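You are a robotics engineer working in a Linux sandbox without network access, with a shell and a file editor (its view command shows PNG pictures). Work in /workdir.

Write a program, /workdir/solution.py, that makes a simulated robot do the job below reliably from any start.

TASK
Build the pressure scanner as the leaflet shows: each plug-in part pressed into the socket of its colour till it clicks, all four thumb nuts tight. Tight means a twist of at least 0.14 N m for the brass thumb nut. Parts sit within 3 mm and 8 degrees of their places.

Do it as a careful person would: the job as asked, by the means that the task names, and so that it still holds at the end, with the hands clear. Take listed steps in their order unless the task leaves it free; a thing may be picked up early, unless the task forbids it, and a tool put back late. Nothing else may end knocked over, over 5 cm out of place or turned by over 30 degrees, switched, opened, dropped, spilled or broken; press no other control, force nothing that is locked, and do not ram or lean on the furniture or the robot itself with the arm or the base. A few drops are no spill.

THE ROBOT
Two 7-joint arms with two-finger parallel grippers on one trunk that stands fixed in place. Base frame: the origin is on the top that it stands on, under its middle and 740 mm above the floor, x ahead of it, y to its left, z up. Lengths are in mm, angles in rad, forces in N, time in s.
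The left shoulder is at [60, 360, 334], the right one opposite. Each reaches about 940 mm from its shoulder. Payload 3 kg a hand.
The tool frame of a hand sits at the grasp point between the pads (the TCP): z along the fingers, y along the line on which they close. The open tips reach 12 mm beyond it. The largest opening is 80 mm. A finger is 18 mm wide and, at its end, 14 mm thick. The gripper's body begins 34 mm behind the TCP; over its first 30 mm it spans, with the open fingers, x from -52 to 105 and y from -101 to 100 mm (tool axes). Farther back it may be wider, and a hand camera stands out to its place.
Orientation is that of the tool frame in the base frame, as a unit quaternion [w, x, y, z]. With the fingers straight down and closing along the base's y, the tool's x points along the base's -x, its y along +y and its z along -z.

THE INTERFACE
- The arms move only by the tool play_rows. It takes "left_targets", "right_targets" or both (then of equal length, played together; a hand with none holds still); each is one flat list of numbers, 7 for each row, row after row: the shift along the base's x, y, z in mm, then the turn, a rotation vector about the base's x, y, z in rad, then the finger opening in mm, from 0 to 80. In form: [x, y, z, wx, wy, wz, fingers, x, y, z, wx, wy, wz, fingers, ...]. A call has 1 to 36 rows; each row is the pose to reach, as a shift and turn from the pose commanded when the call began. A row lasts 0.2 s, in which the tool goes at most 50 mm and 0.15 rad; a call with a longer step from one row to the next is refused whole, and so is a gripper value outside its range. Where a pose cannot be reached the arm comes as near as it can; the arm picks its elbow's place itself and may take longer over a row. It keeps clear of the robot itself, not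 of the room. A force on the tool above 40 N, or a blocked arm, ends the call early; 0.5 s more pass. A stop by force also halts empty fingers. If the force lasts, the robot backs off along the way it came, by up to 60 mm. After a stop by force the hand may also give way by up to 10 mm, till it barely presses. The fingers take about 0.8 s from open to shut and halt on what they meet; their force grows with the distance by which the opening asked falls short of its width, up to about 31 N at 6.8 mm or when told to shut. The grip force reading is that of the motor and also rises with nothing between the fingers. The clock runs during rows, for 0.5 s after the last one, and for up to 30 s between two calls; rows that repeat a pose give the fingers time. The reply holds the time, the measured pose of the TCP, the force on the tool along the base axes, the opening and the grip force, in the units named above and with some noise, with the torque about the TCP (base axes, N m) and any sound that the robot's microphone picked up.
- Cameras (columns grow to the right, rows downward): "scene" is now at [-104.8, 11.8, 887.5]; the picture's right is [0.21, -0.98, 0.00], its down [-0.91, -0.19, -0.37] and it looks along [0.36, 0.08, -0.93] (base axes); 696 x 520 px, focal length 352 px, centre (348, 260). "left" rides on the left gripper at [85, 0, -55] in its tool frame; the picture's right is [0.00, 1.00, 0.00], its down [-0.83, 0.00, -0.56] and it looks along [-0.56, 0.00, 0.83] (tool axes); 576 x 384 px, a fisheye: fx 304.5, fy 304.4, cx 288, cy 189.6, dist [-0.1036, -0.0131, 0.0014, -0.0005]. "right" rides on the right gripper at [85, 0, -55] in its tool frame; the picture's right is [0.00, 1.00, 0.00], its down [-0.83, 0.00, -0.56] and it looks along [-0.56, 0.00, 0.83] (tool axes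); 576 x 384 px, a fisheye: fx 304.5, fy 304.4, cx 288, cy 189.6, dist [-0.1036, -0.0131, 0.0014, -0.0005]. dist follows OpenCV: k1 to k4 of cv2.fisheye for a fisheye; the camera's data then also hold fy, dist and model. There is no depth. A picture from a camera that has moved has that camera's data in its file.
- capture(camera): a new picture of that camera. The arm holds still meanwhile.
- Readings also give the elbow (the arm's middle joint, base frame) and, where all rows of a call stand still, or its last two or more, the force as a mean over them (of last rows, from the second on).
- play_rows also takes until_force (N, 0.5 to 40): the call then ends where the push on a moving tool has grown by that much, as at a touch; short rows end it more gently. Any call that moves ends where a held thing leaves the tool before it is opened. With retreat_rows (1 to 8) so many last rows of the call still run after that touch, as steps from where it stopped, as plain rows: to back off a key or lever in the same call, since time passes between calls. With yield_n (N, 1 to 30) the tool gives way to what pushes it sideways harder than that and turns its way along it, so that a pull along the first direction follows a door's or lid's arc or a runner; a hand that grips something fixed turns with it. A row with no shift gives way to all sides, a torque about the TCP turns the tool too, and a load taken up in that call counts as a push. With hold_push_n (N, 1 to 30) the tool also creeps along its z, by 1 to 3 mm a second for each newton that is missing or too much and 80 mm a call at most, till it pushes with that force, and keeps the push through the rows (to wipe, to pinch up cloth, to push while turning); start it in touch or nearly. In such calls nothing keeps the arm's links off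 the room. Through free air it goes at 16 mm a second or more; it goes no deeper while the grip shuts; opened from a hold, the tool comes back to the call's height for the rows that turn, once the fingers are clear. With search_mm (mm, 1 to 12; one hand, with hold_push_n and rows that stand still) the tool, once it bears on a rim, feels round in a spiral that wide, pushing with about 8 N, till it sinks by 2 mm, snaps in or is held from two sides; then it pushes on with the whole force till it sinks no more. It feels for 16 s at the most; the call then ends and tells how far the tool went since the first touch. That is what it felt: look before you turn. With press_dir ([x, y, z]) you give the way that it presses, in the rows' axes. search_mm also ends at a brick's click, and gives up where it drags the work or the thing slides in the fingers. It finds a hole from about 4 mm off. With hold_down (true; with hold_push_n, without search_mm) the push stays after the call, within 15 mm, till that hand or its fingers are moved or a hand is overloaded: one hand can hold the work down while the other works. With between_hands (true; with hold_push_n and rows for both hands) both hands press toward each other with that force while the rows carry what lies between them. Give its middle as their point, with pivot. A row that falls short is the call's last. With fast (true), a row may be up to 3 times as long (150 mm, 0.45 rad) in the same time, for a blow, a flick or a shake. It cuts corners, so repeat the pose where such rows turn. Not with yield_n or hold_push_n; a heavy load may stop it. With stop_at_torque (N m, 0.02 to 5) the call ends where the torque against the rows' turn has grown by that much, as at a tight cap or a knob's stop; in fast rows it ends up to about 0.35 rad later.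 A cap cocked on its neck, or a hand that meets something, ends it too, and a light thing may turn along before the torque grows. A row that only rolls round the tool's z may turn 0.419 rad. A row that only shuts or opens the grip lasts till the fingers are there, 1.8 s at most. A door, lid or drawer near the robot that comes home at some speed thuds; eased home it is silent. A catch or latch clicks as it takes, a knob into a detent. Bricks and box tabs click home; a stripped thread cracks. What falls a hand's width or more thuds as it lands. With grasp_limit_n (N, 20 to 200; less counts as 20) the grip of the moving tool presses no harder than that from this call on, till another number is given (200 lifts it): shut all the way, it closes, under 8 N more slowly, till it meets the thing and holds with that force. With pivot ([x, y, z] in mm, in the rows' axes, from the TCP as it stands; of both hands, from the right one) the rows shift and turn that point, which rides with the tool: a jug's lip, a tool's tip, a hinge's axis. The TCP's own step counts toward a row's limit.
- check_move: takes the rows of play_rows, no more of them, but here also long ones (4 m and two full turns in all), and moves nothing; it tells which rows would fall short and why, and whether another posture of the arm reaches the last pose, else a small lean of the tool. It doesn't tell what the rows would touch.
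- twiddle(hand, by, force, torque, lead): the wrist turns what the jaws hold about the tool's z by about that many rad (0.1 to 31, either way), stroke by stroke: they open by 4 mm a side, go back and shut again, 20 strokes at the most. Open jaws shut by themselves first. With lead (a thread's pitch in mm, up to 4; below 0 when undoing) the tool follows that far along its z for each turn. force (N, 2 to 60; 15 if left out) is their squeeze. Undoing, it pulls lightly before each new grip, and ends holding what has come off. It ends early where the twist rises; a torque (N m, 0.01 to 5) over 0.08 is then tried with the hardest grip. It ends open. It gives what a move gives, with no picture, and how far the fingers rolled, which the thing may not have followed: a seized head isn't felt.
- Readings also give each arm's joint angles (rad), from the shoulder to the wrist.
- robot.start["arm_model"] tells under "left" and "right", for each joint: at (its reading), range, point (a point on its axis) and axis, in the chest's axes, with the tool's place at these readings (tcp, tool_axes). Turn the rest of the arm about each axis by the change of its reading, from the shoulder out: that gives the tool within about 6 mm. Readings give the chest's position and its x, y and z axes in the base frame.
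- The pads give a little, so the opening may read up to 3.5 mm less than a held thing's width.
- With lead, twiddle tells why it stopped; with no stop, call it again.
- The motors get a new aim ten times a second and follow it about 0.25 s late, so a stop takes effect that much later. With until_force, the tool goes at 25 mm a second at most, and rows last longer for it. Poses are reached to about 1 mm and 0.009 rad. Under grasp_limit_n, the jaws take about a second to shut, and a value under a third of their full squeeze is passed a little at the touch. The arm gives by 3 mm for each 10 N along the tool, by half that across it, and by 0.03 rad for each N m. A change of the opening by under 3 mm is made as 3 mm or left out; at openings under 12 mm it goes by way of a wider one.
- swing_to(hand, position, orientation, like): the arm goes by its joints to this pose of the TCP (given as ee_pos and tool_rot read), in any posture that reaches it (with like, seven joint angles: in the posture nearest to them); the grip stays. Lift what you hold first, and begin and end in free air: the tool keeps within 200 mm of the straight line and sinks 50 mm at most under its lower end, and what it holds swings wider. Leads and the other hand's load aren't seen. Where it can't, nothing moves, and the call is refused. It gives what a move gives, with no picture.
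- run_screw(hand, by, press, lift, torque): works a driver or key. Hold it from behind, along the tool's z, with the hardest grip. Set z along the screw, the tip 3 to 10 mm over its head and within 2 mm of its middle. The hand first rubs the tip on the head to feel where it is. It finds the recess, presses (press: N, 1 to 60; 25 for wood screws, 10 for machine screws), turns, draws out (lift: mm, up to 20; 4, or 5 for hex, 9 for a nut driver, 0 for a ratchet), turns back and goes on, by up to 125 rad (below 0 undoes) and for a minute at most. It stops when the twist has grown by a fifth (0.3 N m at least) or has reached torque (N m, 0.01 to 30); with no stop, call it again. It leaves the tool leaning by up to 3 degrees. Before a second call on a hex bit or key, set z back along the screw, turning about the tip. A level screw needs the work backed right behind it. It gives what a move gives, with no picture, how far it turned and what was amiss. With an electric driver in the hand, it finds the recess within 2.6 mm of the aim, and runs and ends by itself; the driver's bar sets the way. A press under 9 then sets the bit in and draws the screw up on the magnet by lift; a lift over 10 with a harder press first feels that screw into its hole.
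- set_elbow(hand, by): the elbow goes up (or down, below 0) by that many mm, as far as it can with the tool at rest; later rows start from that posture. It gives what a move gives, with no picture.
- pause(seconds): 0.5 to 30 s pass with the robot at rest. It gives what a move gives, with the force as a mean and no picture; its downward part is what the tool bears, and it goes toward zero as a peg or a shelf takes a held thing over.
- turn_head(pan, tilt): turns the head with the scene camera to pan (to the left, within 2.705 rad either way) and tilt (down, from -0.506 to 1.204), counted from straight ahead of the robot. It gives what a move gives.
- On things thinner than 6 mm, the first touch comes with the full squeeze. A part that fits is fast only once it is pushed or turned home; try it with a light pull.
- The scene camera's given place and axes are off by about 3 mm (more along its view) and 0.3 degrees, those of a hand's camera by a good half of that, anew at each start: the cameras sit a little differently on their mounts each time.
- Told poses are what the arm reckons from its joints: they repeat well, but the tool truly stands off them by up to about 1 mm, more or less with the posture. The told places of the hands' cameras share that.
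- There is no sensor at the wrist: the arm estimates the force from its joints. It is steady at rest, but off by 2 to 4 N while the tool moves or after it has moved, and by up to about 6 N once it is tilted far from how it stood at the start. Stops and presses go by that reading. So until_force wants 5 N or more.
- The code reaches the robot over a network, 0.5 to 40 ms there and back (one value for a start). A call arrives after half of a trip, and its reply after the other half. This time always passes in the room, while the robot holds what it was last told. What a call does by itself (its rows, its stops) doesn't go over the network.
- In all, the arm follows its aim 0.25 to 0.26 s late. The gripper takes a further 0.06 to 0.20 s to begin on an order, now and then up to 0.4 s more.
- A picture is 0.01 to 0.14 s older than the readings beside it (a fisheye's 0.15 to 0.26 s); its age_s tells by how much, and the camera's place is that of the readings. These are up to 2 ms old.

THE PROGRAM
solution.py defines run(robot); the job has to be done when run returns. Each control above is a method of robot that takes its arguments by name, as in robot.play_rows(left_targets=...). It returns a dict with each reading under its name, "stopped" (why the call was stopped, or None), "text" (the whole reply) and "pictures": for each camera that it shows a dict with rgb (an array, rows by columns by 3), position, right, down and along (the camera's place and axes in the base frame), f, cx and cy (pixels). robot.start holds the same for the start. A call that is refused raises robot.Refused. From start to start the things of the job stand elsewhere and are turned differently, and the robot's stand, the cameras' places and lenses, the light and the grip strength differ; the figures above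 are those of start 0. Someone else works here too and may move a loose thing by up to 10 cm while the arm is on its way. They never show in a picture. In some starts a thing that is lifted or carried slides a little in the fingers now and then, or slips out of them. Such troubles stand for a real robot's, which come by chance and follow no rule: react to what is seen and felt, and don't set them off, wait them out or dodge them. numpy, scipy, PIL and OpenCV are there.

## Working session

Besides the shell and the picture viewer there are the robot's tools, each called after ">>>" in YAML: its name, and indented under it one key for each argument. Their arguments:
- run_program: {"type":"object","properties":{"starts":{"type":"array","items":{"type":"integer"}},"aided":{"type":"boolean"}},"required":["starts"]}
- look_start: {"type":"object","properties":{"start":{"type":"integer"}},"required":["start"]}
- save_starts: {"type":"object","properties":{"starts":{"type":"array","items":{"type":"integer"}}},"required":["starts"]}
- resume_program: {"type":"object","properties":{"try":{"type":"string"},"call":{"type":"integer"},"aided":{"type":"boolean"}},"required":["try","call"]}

Start 0 reads:
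time: 0.0
left_ee_pos: [558.1, 362.5, 300.5]
left_tool_rot: [0.0, -0.001, 1.0, -0.001]
left_force: [0.0, 0.0, 0.0]
left_wrist_torque: [0.0, 0.0, 0.0]
left_finger_gap: 79.9
left_finger_force: 0.1
left_joint angles: [-0.01, -0.112, 0.005, 2.285, 0.003, 0.969, -0.005]
left_elbow: [107.1, 359.9, 657.0]
right_ee_pos: [663.0, -216.8, 261.8]
right_tool_rot: [0.0, 0.0, 1.0, 0.0]
right_force: [0.0, 0.0, 0.0]
right_wrist_torque: [0.0, 0.0, 0.0]
right_finger_gap: 79.9
right_finger_force: 0.0
right_joint angles: [0.15, 0.283, 0.091, 1.88, -0.03, 0.979, 0.253]
right_elbow: [223.9, -328.0, 615.0]
chest position: [0.2, 0.1, 333.9]
chest axes: [[1.0, 0.0, 0.0], [0.0, 1.0, 0.0], [0.0, 0.0, 1.0]]
head pan, tilt: [0.211, 1.194]
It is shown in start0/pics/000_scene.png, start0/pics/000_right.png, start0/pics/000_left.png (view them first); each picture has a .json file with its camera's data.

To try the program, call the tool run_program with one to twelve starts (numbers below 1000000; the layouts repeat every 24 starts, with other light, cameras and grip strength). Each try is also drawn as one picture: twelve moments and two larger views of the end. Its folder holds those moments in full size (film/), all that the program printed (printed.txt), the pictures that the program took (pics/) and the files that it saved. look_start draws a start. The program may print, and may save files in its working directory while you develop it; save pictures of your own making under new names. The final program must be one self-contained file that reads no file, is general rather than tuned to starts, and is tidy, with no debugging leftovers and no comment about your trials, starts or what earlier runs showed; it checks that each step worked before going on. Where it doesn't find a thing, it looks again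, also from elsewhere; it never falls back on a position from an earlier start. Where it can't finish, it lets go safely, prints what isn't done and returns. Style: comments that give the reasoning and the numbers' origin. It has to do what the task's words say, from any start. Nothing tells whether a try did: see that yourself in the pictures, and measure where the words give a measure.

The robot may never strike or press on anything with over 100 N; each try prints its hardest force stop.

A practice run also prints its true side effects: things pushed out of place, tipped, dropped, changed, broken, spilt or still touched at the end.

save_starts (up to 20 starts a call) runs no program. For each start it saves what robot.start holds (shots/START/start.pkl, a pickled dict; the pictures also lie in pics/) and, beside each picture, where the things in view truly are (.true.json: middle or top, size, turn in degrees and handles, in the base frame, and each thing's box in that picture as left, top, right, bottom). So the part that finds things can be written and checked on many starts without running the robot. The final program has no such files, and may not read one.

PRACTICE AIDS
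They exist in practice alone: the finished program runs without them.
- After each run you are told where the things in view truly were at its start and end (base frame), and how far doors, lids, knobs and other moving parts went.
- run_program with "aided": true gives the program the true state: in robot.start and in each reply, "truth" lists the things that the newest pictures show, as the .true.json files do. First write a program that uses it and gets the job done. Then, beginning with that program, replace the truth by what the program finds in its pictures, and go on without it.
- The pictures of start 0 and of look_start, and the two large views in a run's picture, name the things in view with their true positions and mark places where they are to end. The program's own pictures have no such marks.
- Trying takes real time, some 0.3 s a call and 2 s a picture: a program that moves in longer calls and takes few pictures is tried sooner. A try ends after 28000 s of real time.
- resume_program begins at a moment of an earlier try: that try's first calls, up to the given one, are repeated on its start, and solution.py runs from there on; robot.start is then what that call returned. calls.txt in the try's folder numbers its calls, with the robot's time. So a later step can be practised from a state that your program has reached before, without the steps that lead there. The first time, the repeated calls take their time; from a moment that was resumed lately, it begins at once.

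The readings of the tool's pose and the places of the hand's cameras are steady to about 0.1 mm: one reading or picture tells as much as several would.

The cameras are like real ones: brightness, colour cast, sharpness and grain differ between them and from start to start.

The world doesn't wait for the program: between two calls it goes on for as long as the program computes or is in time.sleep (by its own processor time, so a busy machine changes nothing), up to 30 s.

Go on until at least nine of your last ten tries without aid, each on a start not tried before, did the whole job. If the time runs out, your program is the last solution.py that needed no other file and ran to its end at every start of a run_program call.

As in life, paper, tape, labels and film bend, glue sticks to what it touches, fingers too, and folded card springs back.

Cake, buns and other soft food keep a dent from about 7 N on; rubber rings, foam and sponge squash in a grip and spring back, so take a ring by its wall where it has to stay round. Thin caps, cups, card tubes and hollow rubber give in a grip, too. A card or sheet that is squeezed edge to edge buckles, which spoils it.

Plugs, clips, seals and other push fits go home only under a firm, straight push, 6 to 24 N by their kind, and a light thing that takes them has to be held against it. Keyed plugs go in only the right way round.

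```bash
cd /workdir; ls -laR . | head -50; cat start0/pics/*.json; nproc; free -g; python3 -c "import cv2, scipy, numpy; print(cv2.__version__, scipy.__version__, numpy.__version__)"; python3 --version; pip list 2>/dev/null
```

```text
.:
total 16
drwxr-xr-x  4 agent agent 4096 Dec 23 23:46 .
drwxr-xr-x 22 root  root  4096 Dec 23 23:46 ..
drwxr-xr-x  2 agent agent 4096 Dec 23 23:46 pics
drwxr-xr-x  3 agent agent 4096 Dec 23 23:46 start0

./pics:
total 8
drwxr-xr-x 2 agent agent 4096 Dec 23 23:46 .
drwxr-xr-x 4 agent agent 4096 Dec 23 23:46 ..

./start0:
total 12
drwxr-xr-x 3 agent agent 4096 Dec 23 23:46 .
drwxr-xr-x 4 agent agent 4096 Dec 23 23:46 ..
drwxr-xr-x 2 agent agent 4096 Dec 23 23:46 pics

./start0/pics:
total 1048
drwxr-xr-x 2 agent agent   4096 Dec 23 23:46 .
drwxr-xr-x 3 agent agent   4096 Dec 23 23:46 ..
-rw-r--r-- 1 agent agent    272 Jan  1  1970 000_left.json
-rw-r--r-- 1 agent agent 327634 Jan  1  1970 000_left.png
-rw-r--r-- 1 agent agent    273 Jan  1  1970 000_right.json
-rw-r--r-- 1 agent agent 240015 Jan  1  1970 000_right.png
-rw-r--r-- 1 agent agent    193 Jan  1  1970 000_scene.json
-rw-r--r-- 1 agent agent 481511 Jan  1  1970 000_scene.png
{"position": [471.7, 361.8, 354.6], "right": [-0.0018, 1.0, -0.0024], "down": [0.8274, 0.0029, 0.5618], "along": [0.5618, -0.0011, -0.8274], "f": 304.5, "cx": 288.0, "cy": 189.6, "fy": 304.4, "dist": [-0.1036, -0.0131, 0.0014, -0.0005], "model": "fisheye", "age_s": 0.179}{"position": [578.6, -215.6, 317.3], "right": [0.0006, 1.0, -0.0007], "down": [0.8275, -0.0001, 0.5614], "along": [0.5614, -0.0008, -0.8275], "f": 304.5, "cx": 288.0, "cy": 189.6, "fy": 304.4, "dist": [-0.1036, -0.0131, 0.0014, -0.0005], "model": "fisheye", "age_s": 0.179}{"position": [-104.8, 11.8, 887.5], "right": [0.209, -0.9779, 0.0], "down":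 [-0.9093, -0.1944, -0.368], "along": [0.3599, 0.0769, -0.9298], "f": 351.7, "cx": 348.0, "cy": 260.0, "age_s": 0.047}2
               total        used        free      shared  buff/cache   available
Mem:               3           0           3           0           0           3
Swap:              0           0           0
4.12.0 1.16.1 2.3.5
Python 3.13.15
```

View /workdir/start0/pics/000_scene.png

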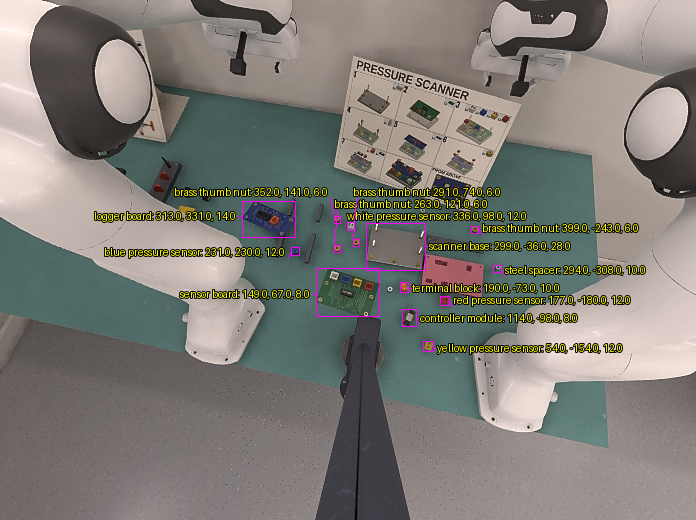

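View /workdir/start0/pics/000_right.png

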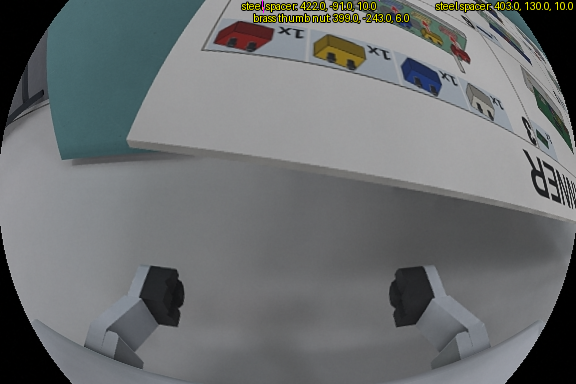

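View /workdir/start0/pics/000_left.png

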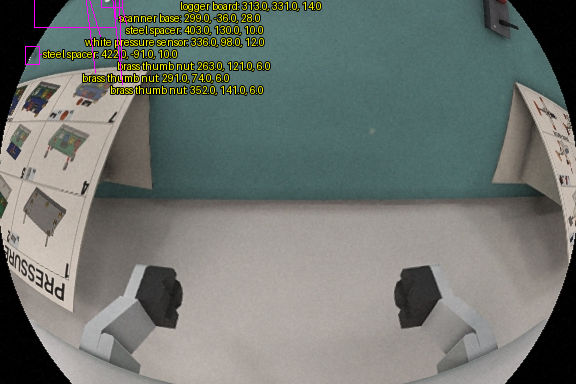

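>>> save_starts:
  starts: [0,1,2,3,4,5,6,7,8,9,10,11]

```text
shots/0: start.pkl, pics/000_scene.true.json, pics/000_right.true.json, pics/000_left.true.json
shots/1: start.pkl, pics/000_scene.true.json, pics/000_right.true.json, pics/000_left.true.json
shots/2: start.pkl, pics/000_scene.true.json, pics/000_right.true.json, pics/000_left.true.json
shots/3: start.pkl, pics/000_scene.true.json, pics/000_right.true.json, pics/000_left.true.json
shots/4: start.pkl, pics/000_scene.true.json, pics/000_right.true.json, pics/000_left.true.json
shots/5: start.pkl, pics/000_scene.true.json, pics/000_right.true.json, pics/000_left.true.json
shots/6: start.pkl, pics/000_scene.true.json, pics/000_right.true.json, pics/000_left.true.json
shots/7: start.pkl, pics/000_scene.true.json, pics/000_right.true.json, pics/000_left.true.json
shots/8: start.pkl, pics/000_scene.true.json, pics/000_right.true.json, pics/000_left.true.json
shots/9: start.pkl, pics/000_scene.true.json, pics/000_right.true.json, pics/000_left.true.json
shots/10: start.pkl, pics/000_scene.true.json, pics/000_right.true.json, pics/000_left.true.json
shots/11: start.pkl, pics/000_scene.true.json, pics/000_right.true.json, pics/000_left.true.json
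```

```bash
cd /workdir; ls -R shots | head -40; cat shots/0/pics/*scene.true.json
```

```text
shots:
0
1
10
11
2
3
4
5
6
7
8
9

shots/0:
pics
start.pkl

shots/0/pics:
000_left.json
000_left.png
000_left.true.json
000_right.json
000_right.png
000_right.true.json
000_scene.json
000_scene.png
000_scene.true.json

shots/1:
pics
start.pkl

shots/1/pics:
000_left.json
000_left.png
000_left.true.json
000_right.json
000_right.png
000_right.true.json
{"time_s": 0.0, "things": [{"name": "scanner base", "centre": [299.0, -36.0, 28.0], "size": [150.0, 104.0, 55.0], "yaw": -89.0, "tilt": 0, "foot_top_z": [0.0, 55.0], "box": [366, 223, 425, 270]}, {"name": "sensor board", "centre": [149.0, 67.0, 8.0], "size": [144.0, 98.0, 15.0], "yaw": 84.0, "tilt": 0, "foot_top_z": [0.0, 15.0], "box": [316, 268, 379, 316]}, {"name": "logger board", "centre": [313.0, 331.0, 14.0], "size": [144.0, 66.0, 12.0], "yaw": -107.0, "tilt": 6, "foot_top_z": [0.0, 28.0], "box": [242, 201, 295, 237]}, {"name": "steel spacer", "centre": [403.0, 130.0, 10.0], "size": [12.0, 12.0, 20.0], "yaw": 47.0, "tilt": 0, "foot_top_z": [0.0, 20.0]}, {"name": "steel spacer", "centre": [294.0, -308.0, 10.0], "size": [12.0, 12.0, 20.0], "yaw": 60.0, "tilt": 0, "foot_top_z": [0.0, 20.0], "box": [493, 265, 501, 272]}, {"name": "steel spacer", "centre": [422.0, -91.0, 10.0], "size": [12.0, 12.0, 20.0], "yaw": 149.0, "tilt": 0, "foot_top_z": [0.0, 20.0]}, {"name": "red pressure sensor", "centre": [177.0, -180.0, 12.0], "size": [18.0, 18.0, 24.0], "yaw": -73.0, "tilt": 0, "foot_top_z": [0.0, 24.0], "box": [440, 296, 449, 305]}, {"name": "yellow pressure sensor", "centre": [54.0, -154.0, 12.0], "size": [18.0, 18.0, 24.0], "yaw": 172.0, "tilt": 0, "foot_top_z": [0.0, 24.0], "box": [423, 341, 433, 351]}, {"name": "blue pressure sensor",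 "centre": [231.0, 230.0, 12.0], "size": [18.0, 18.0, 24.0], "yaw": 23.0, "tilt": 0, "foot_top_z": [0.0, 24.0], "box": [291, 247, 299, 255]}, {"name": "white pressure sensor", "centre": [336.0, 98.0, 12.0], "size": [18.0, 18.0, 24.0], "yaw": -88.0, "tilt": 0, "foot_top_z": [0.0, 24.0], "box": [347, 222, 354, 230]}, {"name": "controller module", "centre": [114.0, -98.0, 8.0], "size": [40.0, 20.0, 16.0], "yaw": -16.0, "tilt": 0, "foot_top_z": [0.0, 16.0], "box": [402, 309, 416, 326]}, {"name": "terminal block", "centre": [190.0, -73.0, 10.0], "size": [16.0, 20.0, 20.0], "yaw": -65.0, "tilt": 0, "foot_top_z": [0.0, 20.0], "box": [400, 282, 408, 292]}, {"name": "brass thumb nut", "centre": [263.0, 121.0, 6.0], "size": [18.0, 18.0, 12.0], "yaw": -152.0, "tilt": 0, "foot_top_z": [0.0, 12.0], "box": [334, 245, 340, 252]}, {"name": "brass thumb nut", "centre": [291.0, 74.0, 6.0], "size": [18.0, 18.0, 12.0], "yaw": -154.0, "tilt": 0, "foot_top_z": [0.0, 12.0], "box": [353, 239, 359, 246]}, {"name": "brass thumb nut", "centre": [352.0, 141.0, 6.0], "size": [18.0, 18.0, 12.0], "yaw": 80.0, "tilt": 0, "foot_top_z": [0.0, 12.0], "box": [334, 216, 340, 223]}, {"name": "brass thumb nut", "centre": [399.0, -243.0, 6.0], "size": [18.0, 18.0, 12.0], "yaw": 2.0, "tilt": 0, "foot_top_z": [0.0, 12.0], "box": [471, 226, 478, 233]}]}
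```

```bash
cd /workdir; python3 -c "
import json,pickle
for s in range(12):
    print('--',s)
    d=json.load(open(f'shots/{s}/pics/000_scene.true.json'))
    for t in d['things']: print('  ',{k:v for k,v in t.items() if k!='box'})
d=pickle.load(open('shots/0/start.pkl','rb'))
for k,v in d.items():
    if k!='pictures': print(k,v)
" | cut -c1-1500 | sed "s/'//g" | head -90
python3 -c "
import cv2
im=cv2.imread('shots/0/pics/000_scene.png')
cv2.imwrite('/tmp/a.png',cv2.resize(im[40:370,130:560],None,fx=3.5,fy=3.5,interpolation=cv2.INTER_CUBIC))
"
```

```text
-- 0
   {name: scanner base, centre: [299.0, -36.0, 28.0], size: [150.0, 104.0, 55.0], yaw: -89.0, tilt: 0, foot_top_z: [0.0, 55.0]}
   {name: sensor board, centre: [149.0, 67.0, 8.0], size: [144.0, 98.0, 15.0], yaw: 84.0, tilt: 0, foot_top_z: [0.0, 15.0]}
   {name: logger board, centre: [313.0, 331.0, 14.0], size: [144.0, 66.0, 12.0], yaw: -107.0, tilt: 6, foot_top_z: [0.0, 28.0]}
   {name: steel spacer, centre: [403.0, 130.0, 10.0], size: [12.0, 12.0, 20.0], yaw: 47.0, tilt: 0, foot_top_z: [0.0, 20.0]}
   {name: steel spacer, centre: [294.0, -308.0, 10.0], size: [12.0, 12.0, 20.0], yaw: 60.0, tilt: 0, foot_top_z: [0.0, 20.0]}
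   {name: steel spacer, centre: [422.0, -91.0, 10.0], size: [12.0, 12.0, 20.0], yaw: 149.0, tilt: 0, foot_top_z: [0.0, 20.0]}
   {name: red pressure sensor, centre: [177.0, -180.0, 12.0], size: [18.0, 18.0, 24.0], yaw: -73.0, tilt: 0, foot_top_z: [0.0, 24.0]}
   {name: yellow pressure sensor, centre: [54.0, -154.0, 12.0], size: [18.0, 18.0, 24.0], yaw: 172.0, tilt: 0, foot_top_z: [0.0, 24.0]}
   {name: blue pressure sensor, centre: [231.0, 230.0, 12.0], size: [18.0, 18.0, 24.0], yaw: 23.0, tilt: 0, foot_top_z: [0.0, 24.0]}
   {name: white pressure sensor, centre: [336.0, 98.0, 12.0], size: [18.0, 18.0, 24.0], yaw: -88.0, tilt: 0, foot_top_z: [0.0, 24.0]}
   {name: controller module, centre: [114.0, -98.0, 8.0], size: [40.0, 20.0, 16.0], yaw: -16.0, tilt: 0, foot_top_z: [0.0, 16.0]}
   {name: terminal block, centre: [190.0, -73.0, 10.0], size: [16.0, 20.0, 20.0], yaw: -65.0, tilt: 0, foot_top_z: [0.0, 20.0]}
   {name: brass thumb nut, centre: [263.0, 121.0, 6.0], size: [18.0, 18.0, 12.0], yaw: -152.0, tilt: 0, foot_top_z: [0.0, 12.0]}
   {name: brass thumb nut, centre: [291.0, 74.0, 6.0], size: [18.0, 18.0, 12.0], yaw: -154.0, tilt: 0, foot_top_z: [0.0, 12.0]}
   {name: brass thumb nut, centre: [352.0, 141.0, 6.0], size: [18.0, 18.0, 12.0], yaw: 80.0, tilt: 0, foot_top_z: [0.0, 12.0]}
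   {name: brass thumb nut, centre: [399.0, -243.0, 6.0], size: [18.0, 18.0, 12.0], yaw: 2.0, tilt: 0, foot_top_z: [0.0, 12.0]}
-- 1
   {name: scanner base, centre: [300.0, -80.0, 28.0], size: [150.0, 104.0, 55.0], yaw: -90.0, tilt: 0, foot_top_z: [0.0, 55.0]}
   {name: sensor board, centre: [150.0, 168.0, 8.0], size: [144.0, 98.0, 15.0], yaw: 116.0, tilt: 0, foot_top_z: [0.0, 15.0]}
   {name: logger board, centre: [454.0, 215.0, 6.0], size: [144.0, 66.0, 12.0], yaw: -89.0, tilt: 0, foot_top_z: [0.0, 12.0]}
   {name: steel spacer, centre: [334.0, -181.0, 10.0], size: [12.0, 12.0, 20.0], yaw: 55.0, tilt: 0, foot_top_z: [0.0, 20.0]}
   {name: steel spacer, centre: [406.0, -111.0, 10.0], size: [12.0, 12.0, 20.0], yaw: 121.0, tilt: 0, foot_top_z: [0.0, 20.0]}
   {name: steel spacer, centre: [395.0, -444.0, 10.0], size: [12.0, 12.0, 20.0], yaw: -155.0, tilt: 0, foot_top_z: [0.0, 20.0]}
   {name: yellow pressure sensor, centre: [78.0, -230.0, 12.0], size: [18.0, 18.0, 24.0], yaw: -24.0, tilt: 0, foot_top_z: [0.0, 24.0]}
   {name: blue pressure sensor, centre: [254.0, 22.0, 12.0], size: [18.0, 18.0, 24.0], yaw: -84.0, tilt: 0, foot_top_z: [0.0, 24.0]}
   {name: white pressure sensor, centre: [421.0, -151.0, 12.0], size: [18.0, 18.0, 24.0], yaw: -166.0, tilt: 0, foot_top_z: [0.0, 24.0]}
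   {name: controller module, centre: [418.0, -261.0, 8.0], size: [40.0, 20.0, 16.0], yaw: 32.0, tilt: 0, foot_top_z: [0.0, 16.0]}
   {name: terminal block, centre: [34.0, -175.0, 10.0], size: [16.0, 20.0, 20.0], yaw: 89.0, tilt: 0, foot_top_z: [0.0, 20.0]}
   {name: brass thumb nut, centre: [187.0, -159.0, 6.0], size: [18.0, 18.0, 12.0], yaw: 92.0, tilt: 0, foot_top_z: [0.0, 12.0]}
   {name: brass thumb nut, centre: [95.0, 1.0, 6.0], size: [18.0, 18.0, 12.0], yaw: -155.0, tilt: 0, foot_top_z: [0.0, 12.0]}
   {name: brass thumb nut, centre: [178.0, -223.0, 6.0], size: [18.0, 18.0, 12.0], yaw: -172.0, tilt: 0, foot_top_z: [0.0, 12.0]}
   {name: brass thumb nut, centre: [410.0, -192.0, 6.0], size: [18.0, 18.0, 12.0], yaw: -9.0, tilt: 0, foot_top_z: [0.0, 12.0]}
   {name: leaflet, centre: [584.0, -122.0, 133.0], size: [420.0, 193.0, 265.0], yaw: -82.0, tilt: 0, foot_top_z: [0.0, 265.0]}
-- 2
   {name: scanner base, centre: [280.0, -84.0, 28.0], size: [150.0, 104.0, 55.0], yaw: -90.0, tilt: 0, foot_top_z: [0.0, 55.0]}
   {name: sensor board, centre: [141.0, 153.0, 15.0], size: [144.0, 98.0, 15.0], yaw: 27.0, tilt: 6, foot_top_z: [0.0, 30.0]}
   {name: logger board, centre: [375.0, 170.0, 20.0], size: [144.0, 66.0, 12.0], yaw: -91.0, tilt: 0, foot_top_z: [14.0, 26.0]}
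   {name: steel spacer, centre: [103.0, 24.0, 10.0], size: [12.0, 12.0, 20.0], yaw: 107.0, tilt: 0, foot_top_z: [0.0, 20.0]}
   {name: steel spacer, centre: [293.0, -402.0, 10.0], size: [12.0, 12.0, 20.0], yaw: -28.0, tilt: 0, foot_top_z: [0.0, 20.0]}
   {name: steel spacer, centre: [178.0, -51.0, 10.0], size: [12.0, 12.0, 20.0], yaw: -179.0, tilt: 0, foot_top_z: [0.0, 20.0]}
   {name: steel spacer, centre: [100.0, -144.0, 10.0], size: [12.0, 12.0, 20.0], yaw: 180.0, tilt: 0, foot_top_z: [0.0, 20.0]}
   {name: red pressure sensor, centre: [309.0, -368.0, 9.0], size: [18.0, 18.0, 24.0], yaw: -45.0, tilt: 90, foot_top_z: [0.0, 18.0]}
   {name: yellow pressure sensor, centre: [373.0, -448.0, 12.0], size: [18.0, 18.0, 24.0], yaw: -171.0, tilt: 0, foot_top_z: [0.0, 24.0]}
   {name: blue pressure sensor, centre: [374.0, 49.0, 12.0], size: [18.0, 18.0, 24.0], yaw: -100.0, tilt: 0, foot_top_z: [0.0, 24.0]}
   {name: white pressure sensor, centre: [367.0, -155.0, 12.0], size: [18.0, 18.0, 24.0], yaw: -138.0, tilt: 0, foot_top_z: [0.0, 24.0]}
   {name: controller module, centre: [424.0, -261.0, 8.0], size: [40.0, 20.0, 16.0], yaw: -73.0, tilt: 0, foot_top_z: [0.0, 16.0]}
   {name: terminal block, centre: [320.0, -219.0, 8.0], size: [16.0, 20.0, 20.0], yaw: 165.0, tilt: 90, foot_top_z: [0.0, 16.0]}
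   {name: brass thumb nut, centre: [313.0, 139.0, 6.0], size: [18.0, 18.0, 12.0], yaw: -77.0, tilt: 0, foot_top_z: [0.0, 12.0]}
   {name: brass thumb nut, centre: [155.0, -167.0, 6.0], size: [18.0, 18.0, 12.0], yaw: -76.0, tilt: 0, foot_top_z: [0.0, 12.0]}
   {name: brass thumb nut, centre: [153.0, -265.0, 6.0], size: [18.0, 18.0, 12.0], yaw: 60.0, tilt: 0, foot_top_z: [0.0, 12.0]}
-- 3
   {name: scanner base, centre: [300.0, -75.0, 28.0], size: [150.0, 104.0, 55.0], yaw: -159.0, tilt: 0, foot_top_z: [0.0, 55.0]}
   {name: sensor board, centre: [139.0, 128.0, 15.0], size: [144.0, 98.0, 15.0], yaw: -116.0, tilt: 9, foot_top_z: [0.0, 30.0]}
   {name: logger board, centre: [423.0, 216.0, 14.0], size: [144.0, 66.0, 12.0], yaw: 9.0, tilt: 10, foot_top_z: [0.0, 28.0]}
   {name: steel spacer, centre: [464.0, -347.0, 10.0], size: [12.0, 12.0, 20.0], yaw: -60.0, tilt: 0, foot_top_z: [0.0, 20.0]}
   {name: steel spacer, centre: [106.0, -165.0, 10.0], size: [12.0, 12.0, 20.0], yaw: -78.0, tilt: 0, foot_top_z: [0.0, 20.0]}
   {name: steel spacer, centre: [197.0, -186.0, 10.0], size: [12.0, 12.0, 20.0], yaw: -14.0, tilt: 0, foot_top_z: [0.0, 20.0]}
   {name: steel spacer, centre: [388.0, -326.0, 10.0], size: [12.0, 12.0, 20.0], yaw: 32.0, tilt: 0, foot_top_z: [0.0, 20.0]}
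   {name: red pressure sensor, centre: [473.0, -436.0, 12.0], size: [18.0, 18.0, 24.0], yaw: -42.0, tilt: 0, foot_top_z: [0.0, 24.0]}
   {name: yellow pressure sensor, centre: [161.0, -220.0, 12.0], size: [18.0, 18.0, 24.0], yaw: 176.0, tilt: 0, foot_top_z: [0.0, 24.0]}
   {name: blue pressure sensor, centre: [415.0, -381.0, 12.0], size: [18.0, 18.0, 24.0], yaw: 20.0, tilt: 0, foot_top_z: [0.0, 24.0]}
   {name: white pressure sensor, centre: [71.0, -123.0, 12.0], size: [18.0, 18.0, 24.0], yaw: -147.0, tilt: 0, foot_top_z: [0.0, 24.0]}
   {name: controller module, centre: [122.0, -89.0, 8.0], size: [40.0, 20.0, 16.0], yaw: 51.0, tilt: 0, foot_top_z: [0.0, 16.0]}
   {name: terminal block, centre: [157.0, -40.0, 10.0], size: [16.0, 20.0, 20.0], yaw: -103.0, tilt: 0, foot_top_z: [0.0, 20.0]}
   {name: brass thumb nut, centre: [212.0, 244.0, 6.0], size: [18.0, 18.0, 12.0], yaw: -84.0, tilt: 0, foot_top_z: [0.0, 12.0]}
   {name: brass thumb nut, centre: [420.0, 38.0, 6.0], size: [18.0, 18.0, 12.0], yaw: 64.0, tilt: 0, foot_top_z: [0.0, 12.0]}
   {name: brass thumb nut, centre: [318.0, -454.0, 6.0], size: [18.0, 18.0, 12.0], yaw: -121.0, tilt: 0, foot_top_z: [0.0, 12.0]}
-- 4
   {name: scanner base, centre: [336.0, 13.0, 28.0], size: [150.0, 104.0, 55.0], yaw: -85.0, tilt: 0, foot_top_z: [0.0, 55.0]}
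   {name: sensor board, centre: [200.0, 207.0, 21.0], size: [144.0, 98.0, 15.0], yaw: 125.0, tilt: 9, foot_top_z: [0.0, 41.0]}
   {name: logger board, centre: [448.0, 283.0, 14.0], size: [144.0, 66.0, 12.0], yaw: -159.0, tilt: 6, foot_top_z: [0.0, 28.0]}
   {name: steel spacer, centre: [145.0, -75.0, 10.0], size: [12.0, 12.0, 20.0], yaw: -165.0, tilt: 0, foot_top_z: [0.0, 20.0]}
   {name: steel spacer, centre: [138.0, -173.0, 10.0], size: [12.0, 12.0, 20.0], yaw: 5.0, tilt: 0, foot_top_z: [0.0, 20.0]}
   {name: steel spacer, centre: [83.0, -134.0, 10.0], size: [12.0, 12.0, 20.0], yaw: -145.0, tilt: 0, foot_top_z: [0.0, 20.0]}
   {name: steel spacer, centre: [188.0, -96.0, 10.0], size: [12.0, 12.0, 20.0], yaw: 142.0, tilt: 0, foot_top_z: [0.0, 20.0]}
   {name: red pressure sensor, centre: [461.0, -318.0, 12.0], size: [18.0, 18.0, 24.0], yaw: 102.0, tilt: 0, foot_top_z: [0.0, 24.0]}
   {name: yellow pressure sensor, centre: [391.0, -219.0, 12.0], size: [18.0, 18.0, 24.0], yaw: -15.0, tilt: 0, foot_top_z: [0.0, 24.0]}
   {name: blue pressure sensor, centre: [38.0, -169.0, 12.0], size: [18.0, 18.0, 24.0], yaw: -31.0, tilt: 0, foot_top_z: [0.0, 24.0]}
   {name: white pressure sensor, centre: [319.0, -204.0, 12.0], size: [18.0, 18.0, 24.0], yaw: 157.0, tilt: 0, foot_top_z: [0.0, 24.0]}
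   {name: controller module, centre: [495.0, -270.0, 8.0], size: [40.0, 20.0, 16.0], yaw: -5.0, tilt: 0, foot_top_z: [0.0, 16.0]}
   {name: terminal block, centre: [189.0, 30.0, 10.0], size: [16.0, 20.0, 20.0], yaw: -159.0, tilt: 0, foot_top_z: [0.0, 20.0]}
   {name: brass thumb nut, centre: [137.0, 34.0, 6.0], size: [18.0, 18.0, 12.0], yaw: 50.0, tilt: 0, foot_top_z: [0.0, 12.0]}
   {name: brass thumb nut, centre: [410.0, -150.0, 6.0], size: [18.0, 18.0, 12.0], yaw: -106.0, tilt: 0, foot_top_z: [0.0, 12.0]}
   {name: brass thumb nut, centre: [217.0, -28.0, 6.0], size: [18.0, 18.0, 12.0], yaw: 92.0, tilt: 0, foot_top_z: [0.0, 12.0]}
-- 5
   {name: scanner base, centre: [344.0, -33.0, 28.0], size: [150.0, 104.0, 55.0], yaw: 30.0, tilt: 0, foot_top_z: [0.0, 55.0]}
   {name: sensor board, centre: [155.0, 126.0, 16.0], size: [144.0, 98.0, 15.0], yaw: -4.0, tilt: 6, foot_top_z: [0.0, 31.0]}
   {name: logger board, centre: [440.0, 234.0, 6.0], size: [144.0, 66.0, 12.0], yaw: -26.0, tilt: 0, foot_top_z: [0.0, 12.0]}
   {name: steel spacer, centre: [189.0, -160.0, 10.0], size: [12.0, 12.0, 20.0], yaw: 43.0, tilt: 0, foot_top_z: [0.0, 20.0]}
```

View /tmp/a.png

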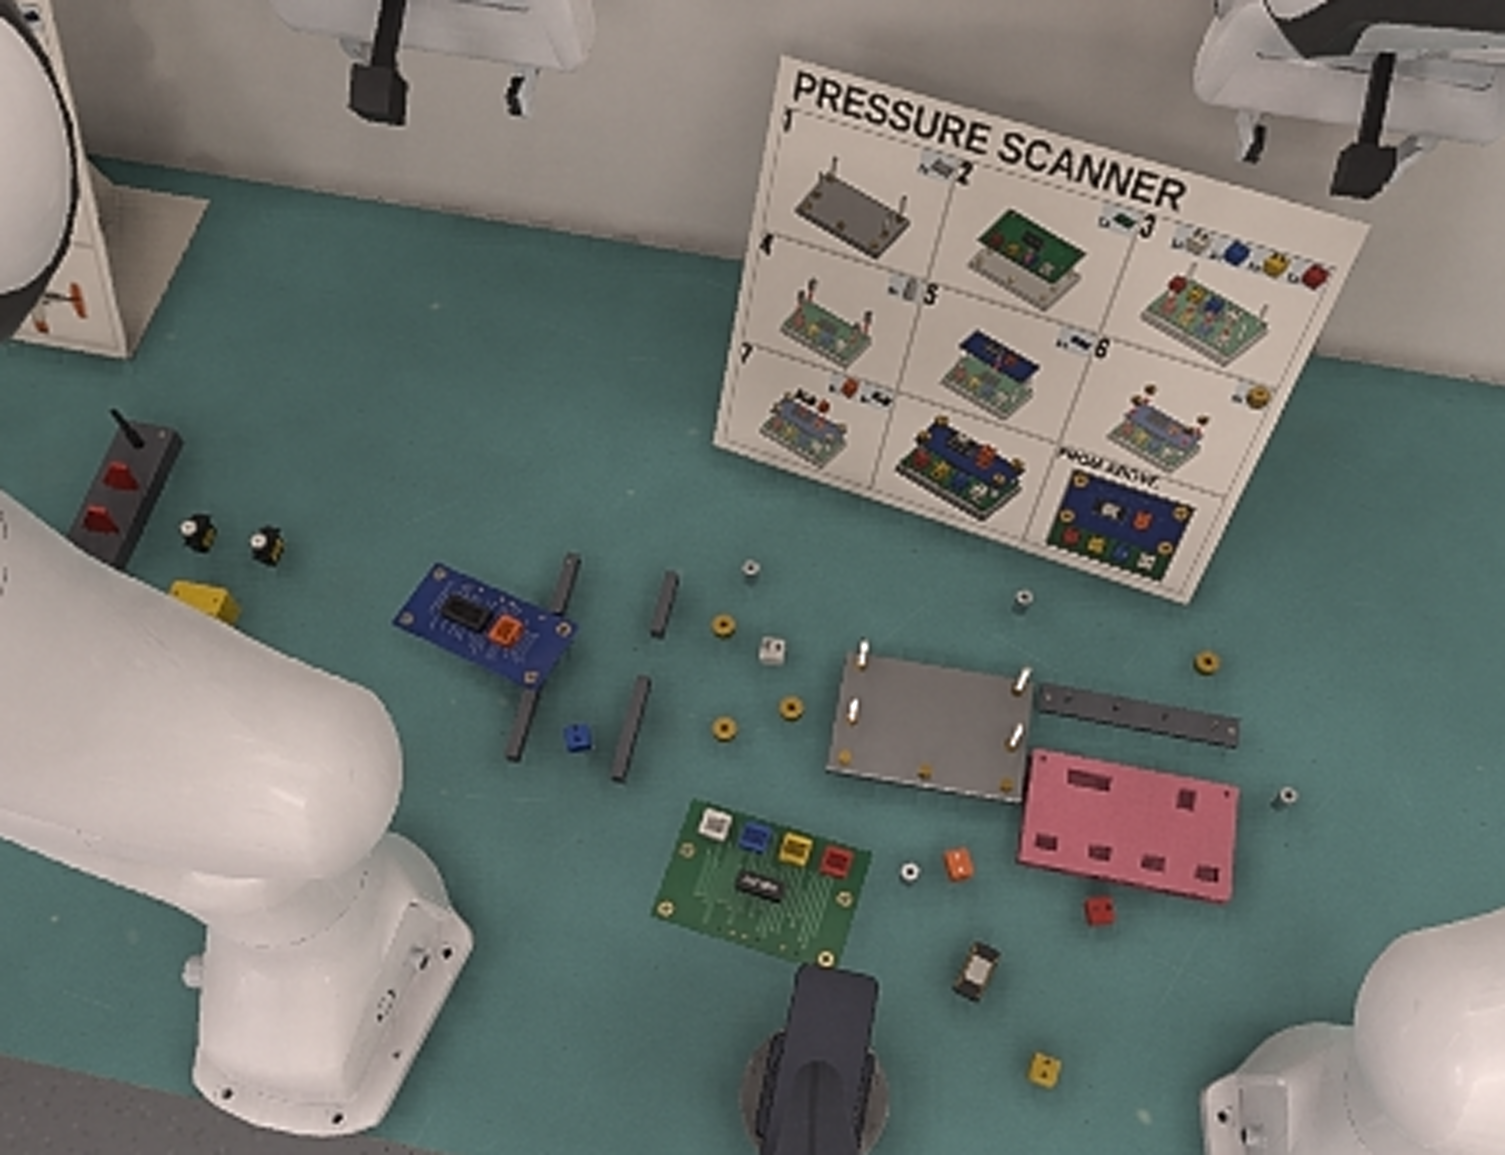

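>>> save_starts:
  starts: [12,13,14,15,16,17,18,19,20,21,22,23]

```text
shots/12: start.pkl, pics/000_scene.true.json, pics/000_right.true.json, pics/000_left.true.json
shots/13: start.pkl, pics/000_scene.true.json, pics/000_right.true.json, pics/000_left.true.json
shots/14: start.pkl, pics/000_scene.true.json, pics/000_right.true.json, pics/000_left.true.json
shots/15: start.pkl, pics/000_scene.true.json, pics/000_right.true.json, pics/000_left.true.json
shots/16: start.pkl, pics/000_scene.true.json, pics/000_right.true.json, pics/000_left.true.json
shots/17: start.pkl, pics/000_scene.true.json, pics/000_right.true.json, pics/000_left.true.json
shots/18: start.pkl, pics/000_scene.true.json, pics/000_right.true.json, pics/000_left.true.json
shots/19: start.pkl, pics/000_scene.true.json, pics/000_right.true.json, pics/000_left.true.json
shots/20: start.pkl, pics/000_scene.true.json, pics/000_right.true.json, pics/000_left.true.json
shots/21: start.pkl, pics/000_scene.true.json, pics/000_right.true.json, pics/000_left.true.json
shots/22: start.pkl, pics/000_scene.true.json, pics/000_right.true.json, pics/000_left.true.json
shots/23: start.pkl, pics/000_scene.true.json, pics/000_right.true.json, pics/000_left.true.json
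```

```bash
cd /workdir; python3 -c "
import cv2, numpy as np
for g in range(4):
    ims=[]
    for s in range(6*g,6*g+6):
        im=cv2.imread(f'shots/{s}/pics/000_scene.png')
        im=cv2.resize(im[60:400,110:590],None,fx=1.6,fy=1.6,interpolation=cv2.INTER_CUBIC)
        cv2.putText(im,str(s),(10,30),0,1,(0,0,255),2)
        ims.append(im)
    cv2.imwrite(f'/tmp/g{g}.png',np.vstack([np.hstack(ims[0:2]),np.hstack(ims[2:4]),np.hstack(ims[4:6])]))
"
```

```text
(no output)
```

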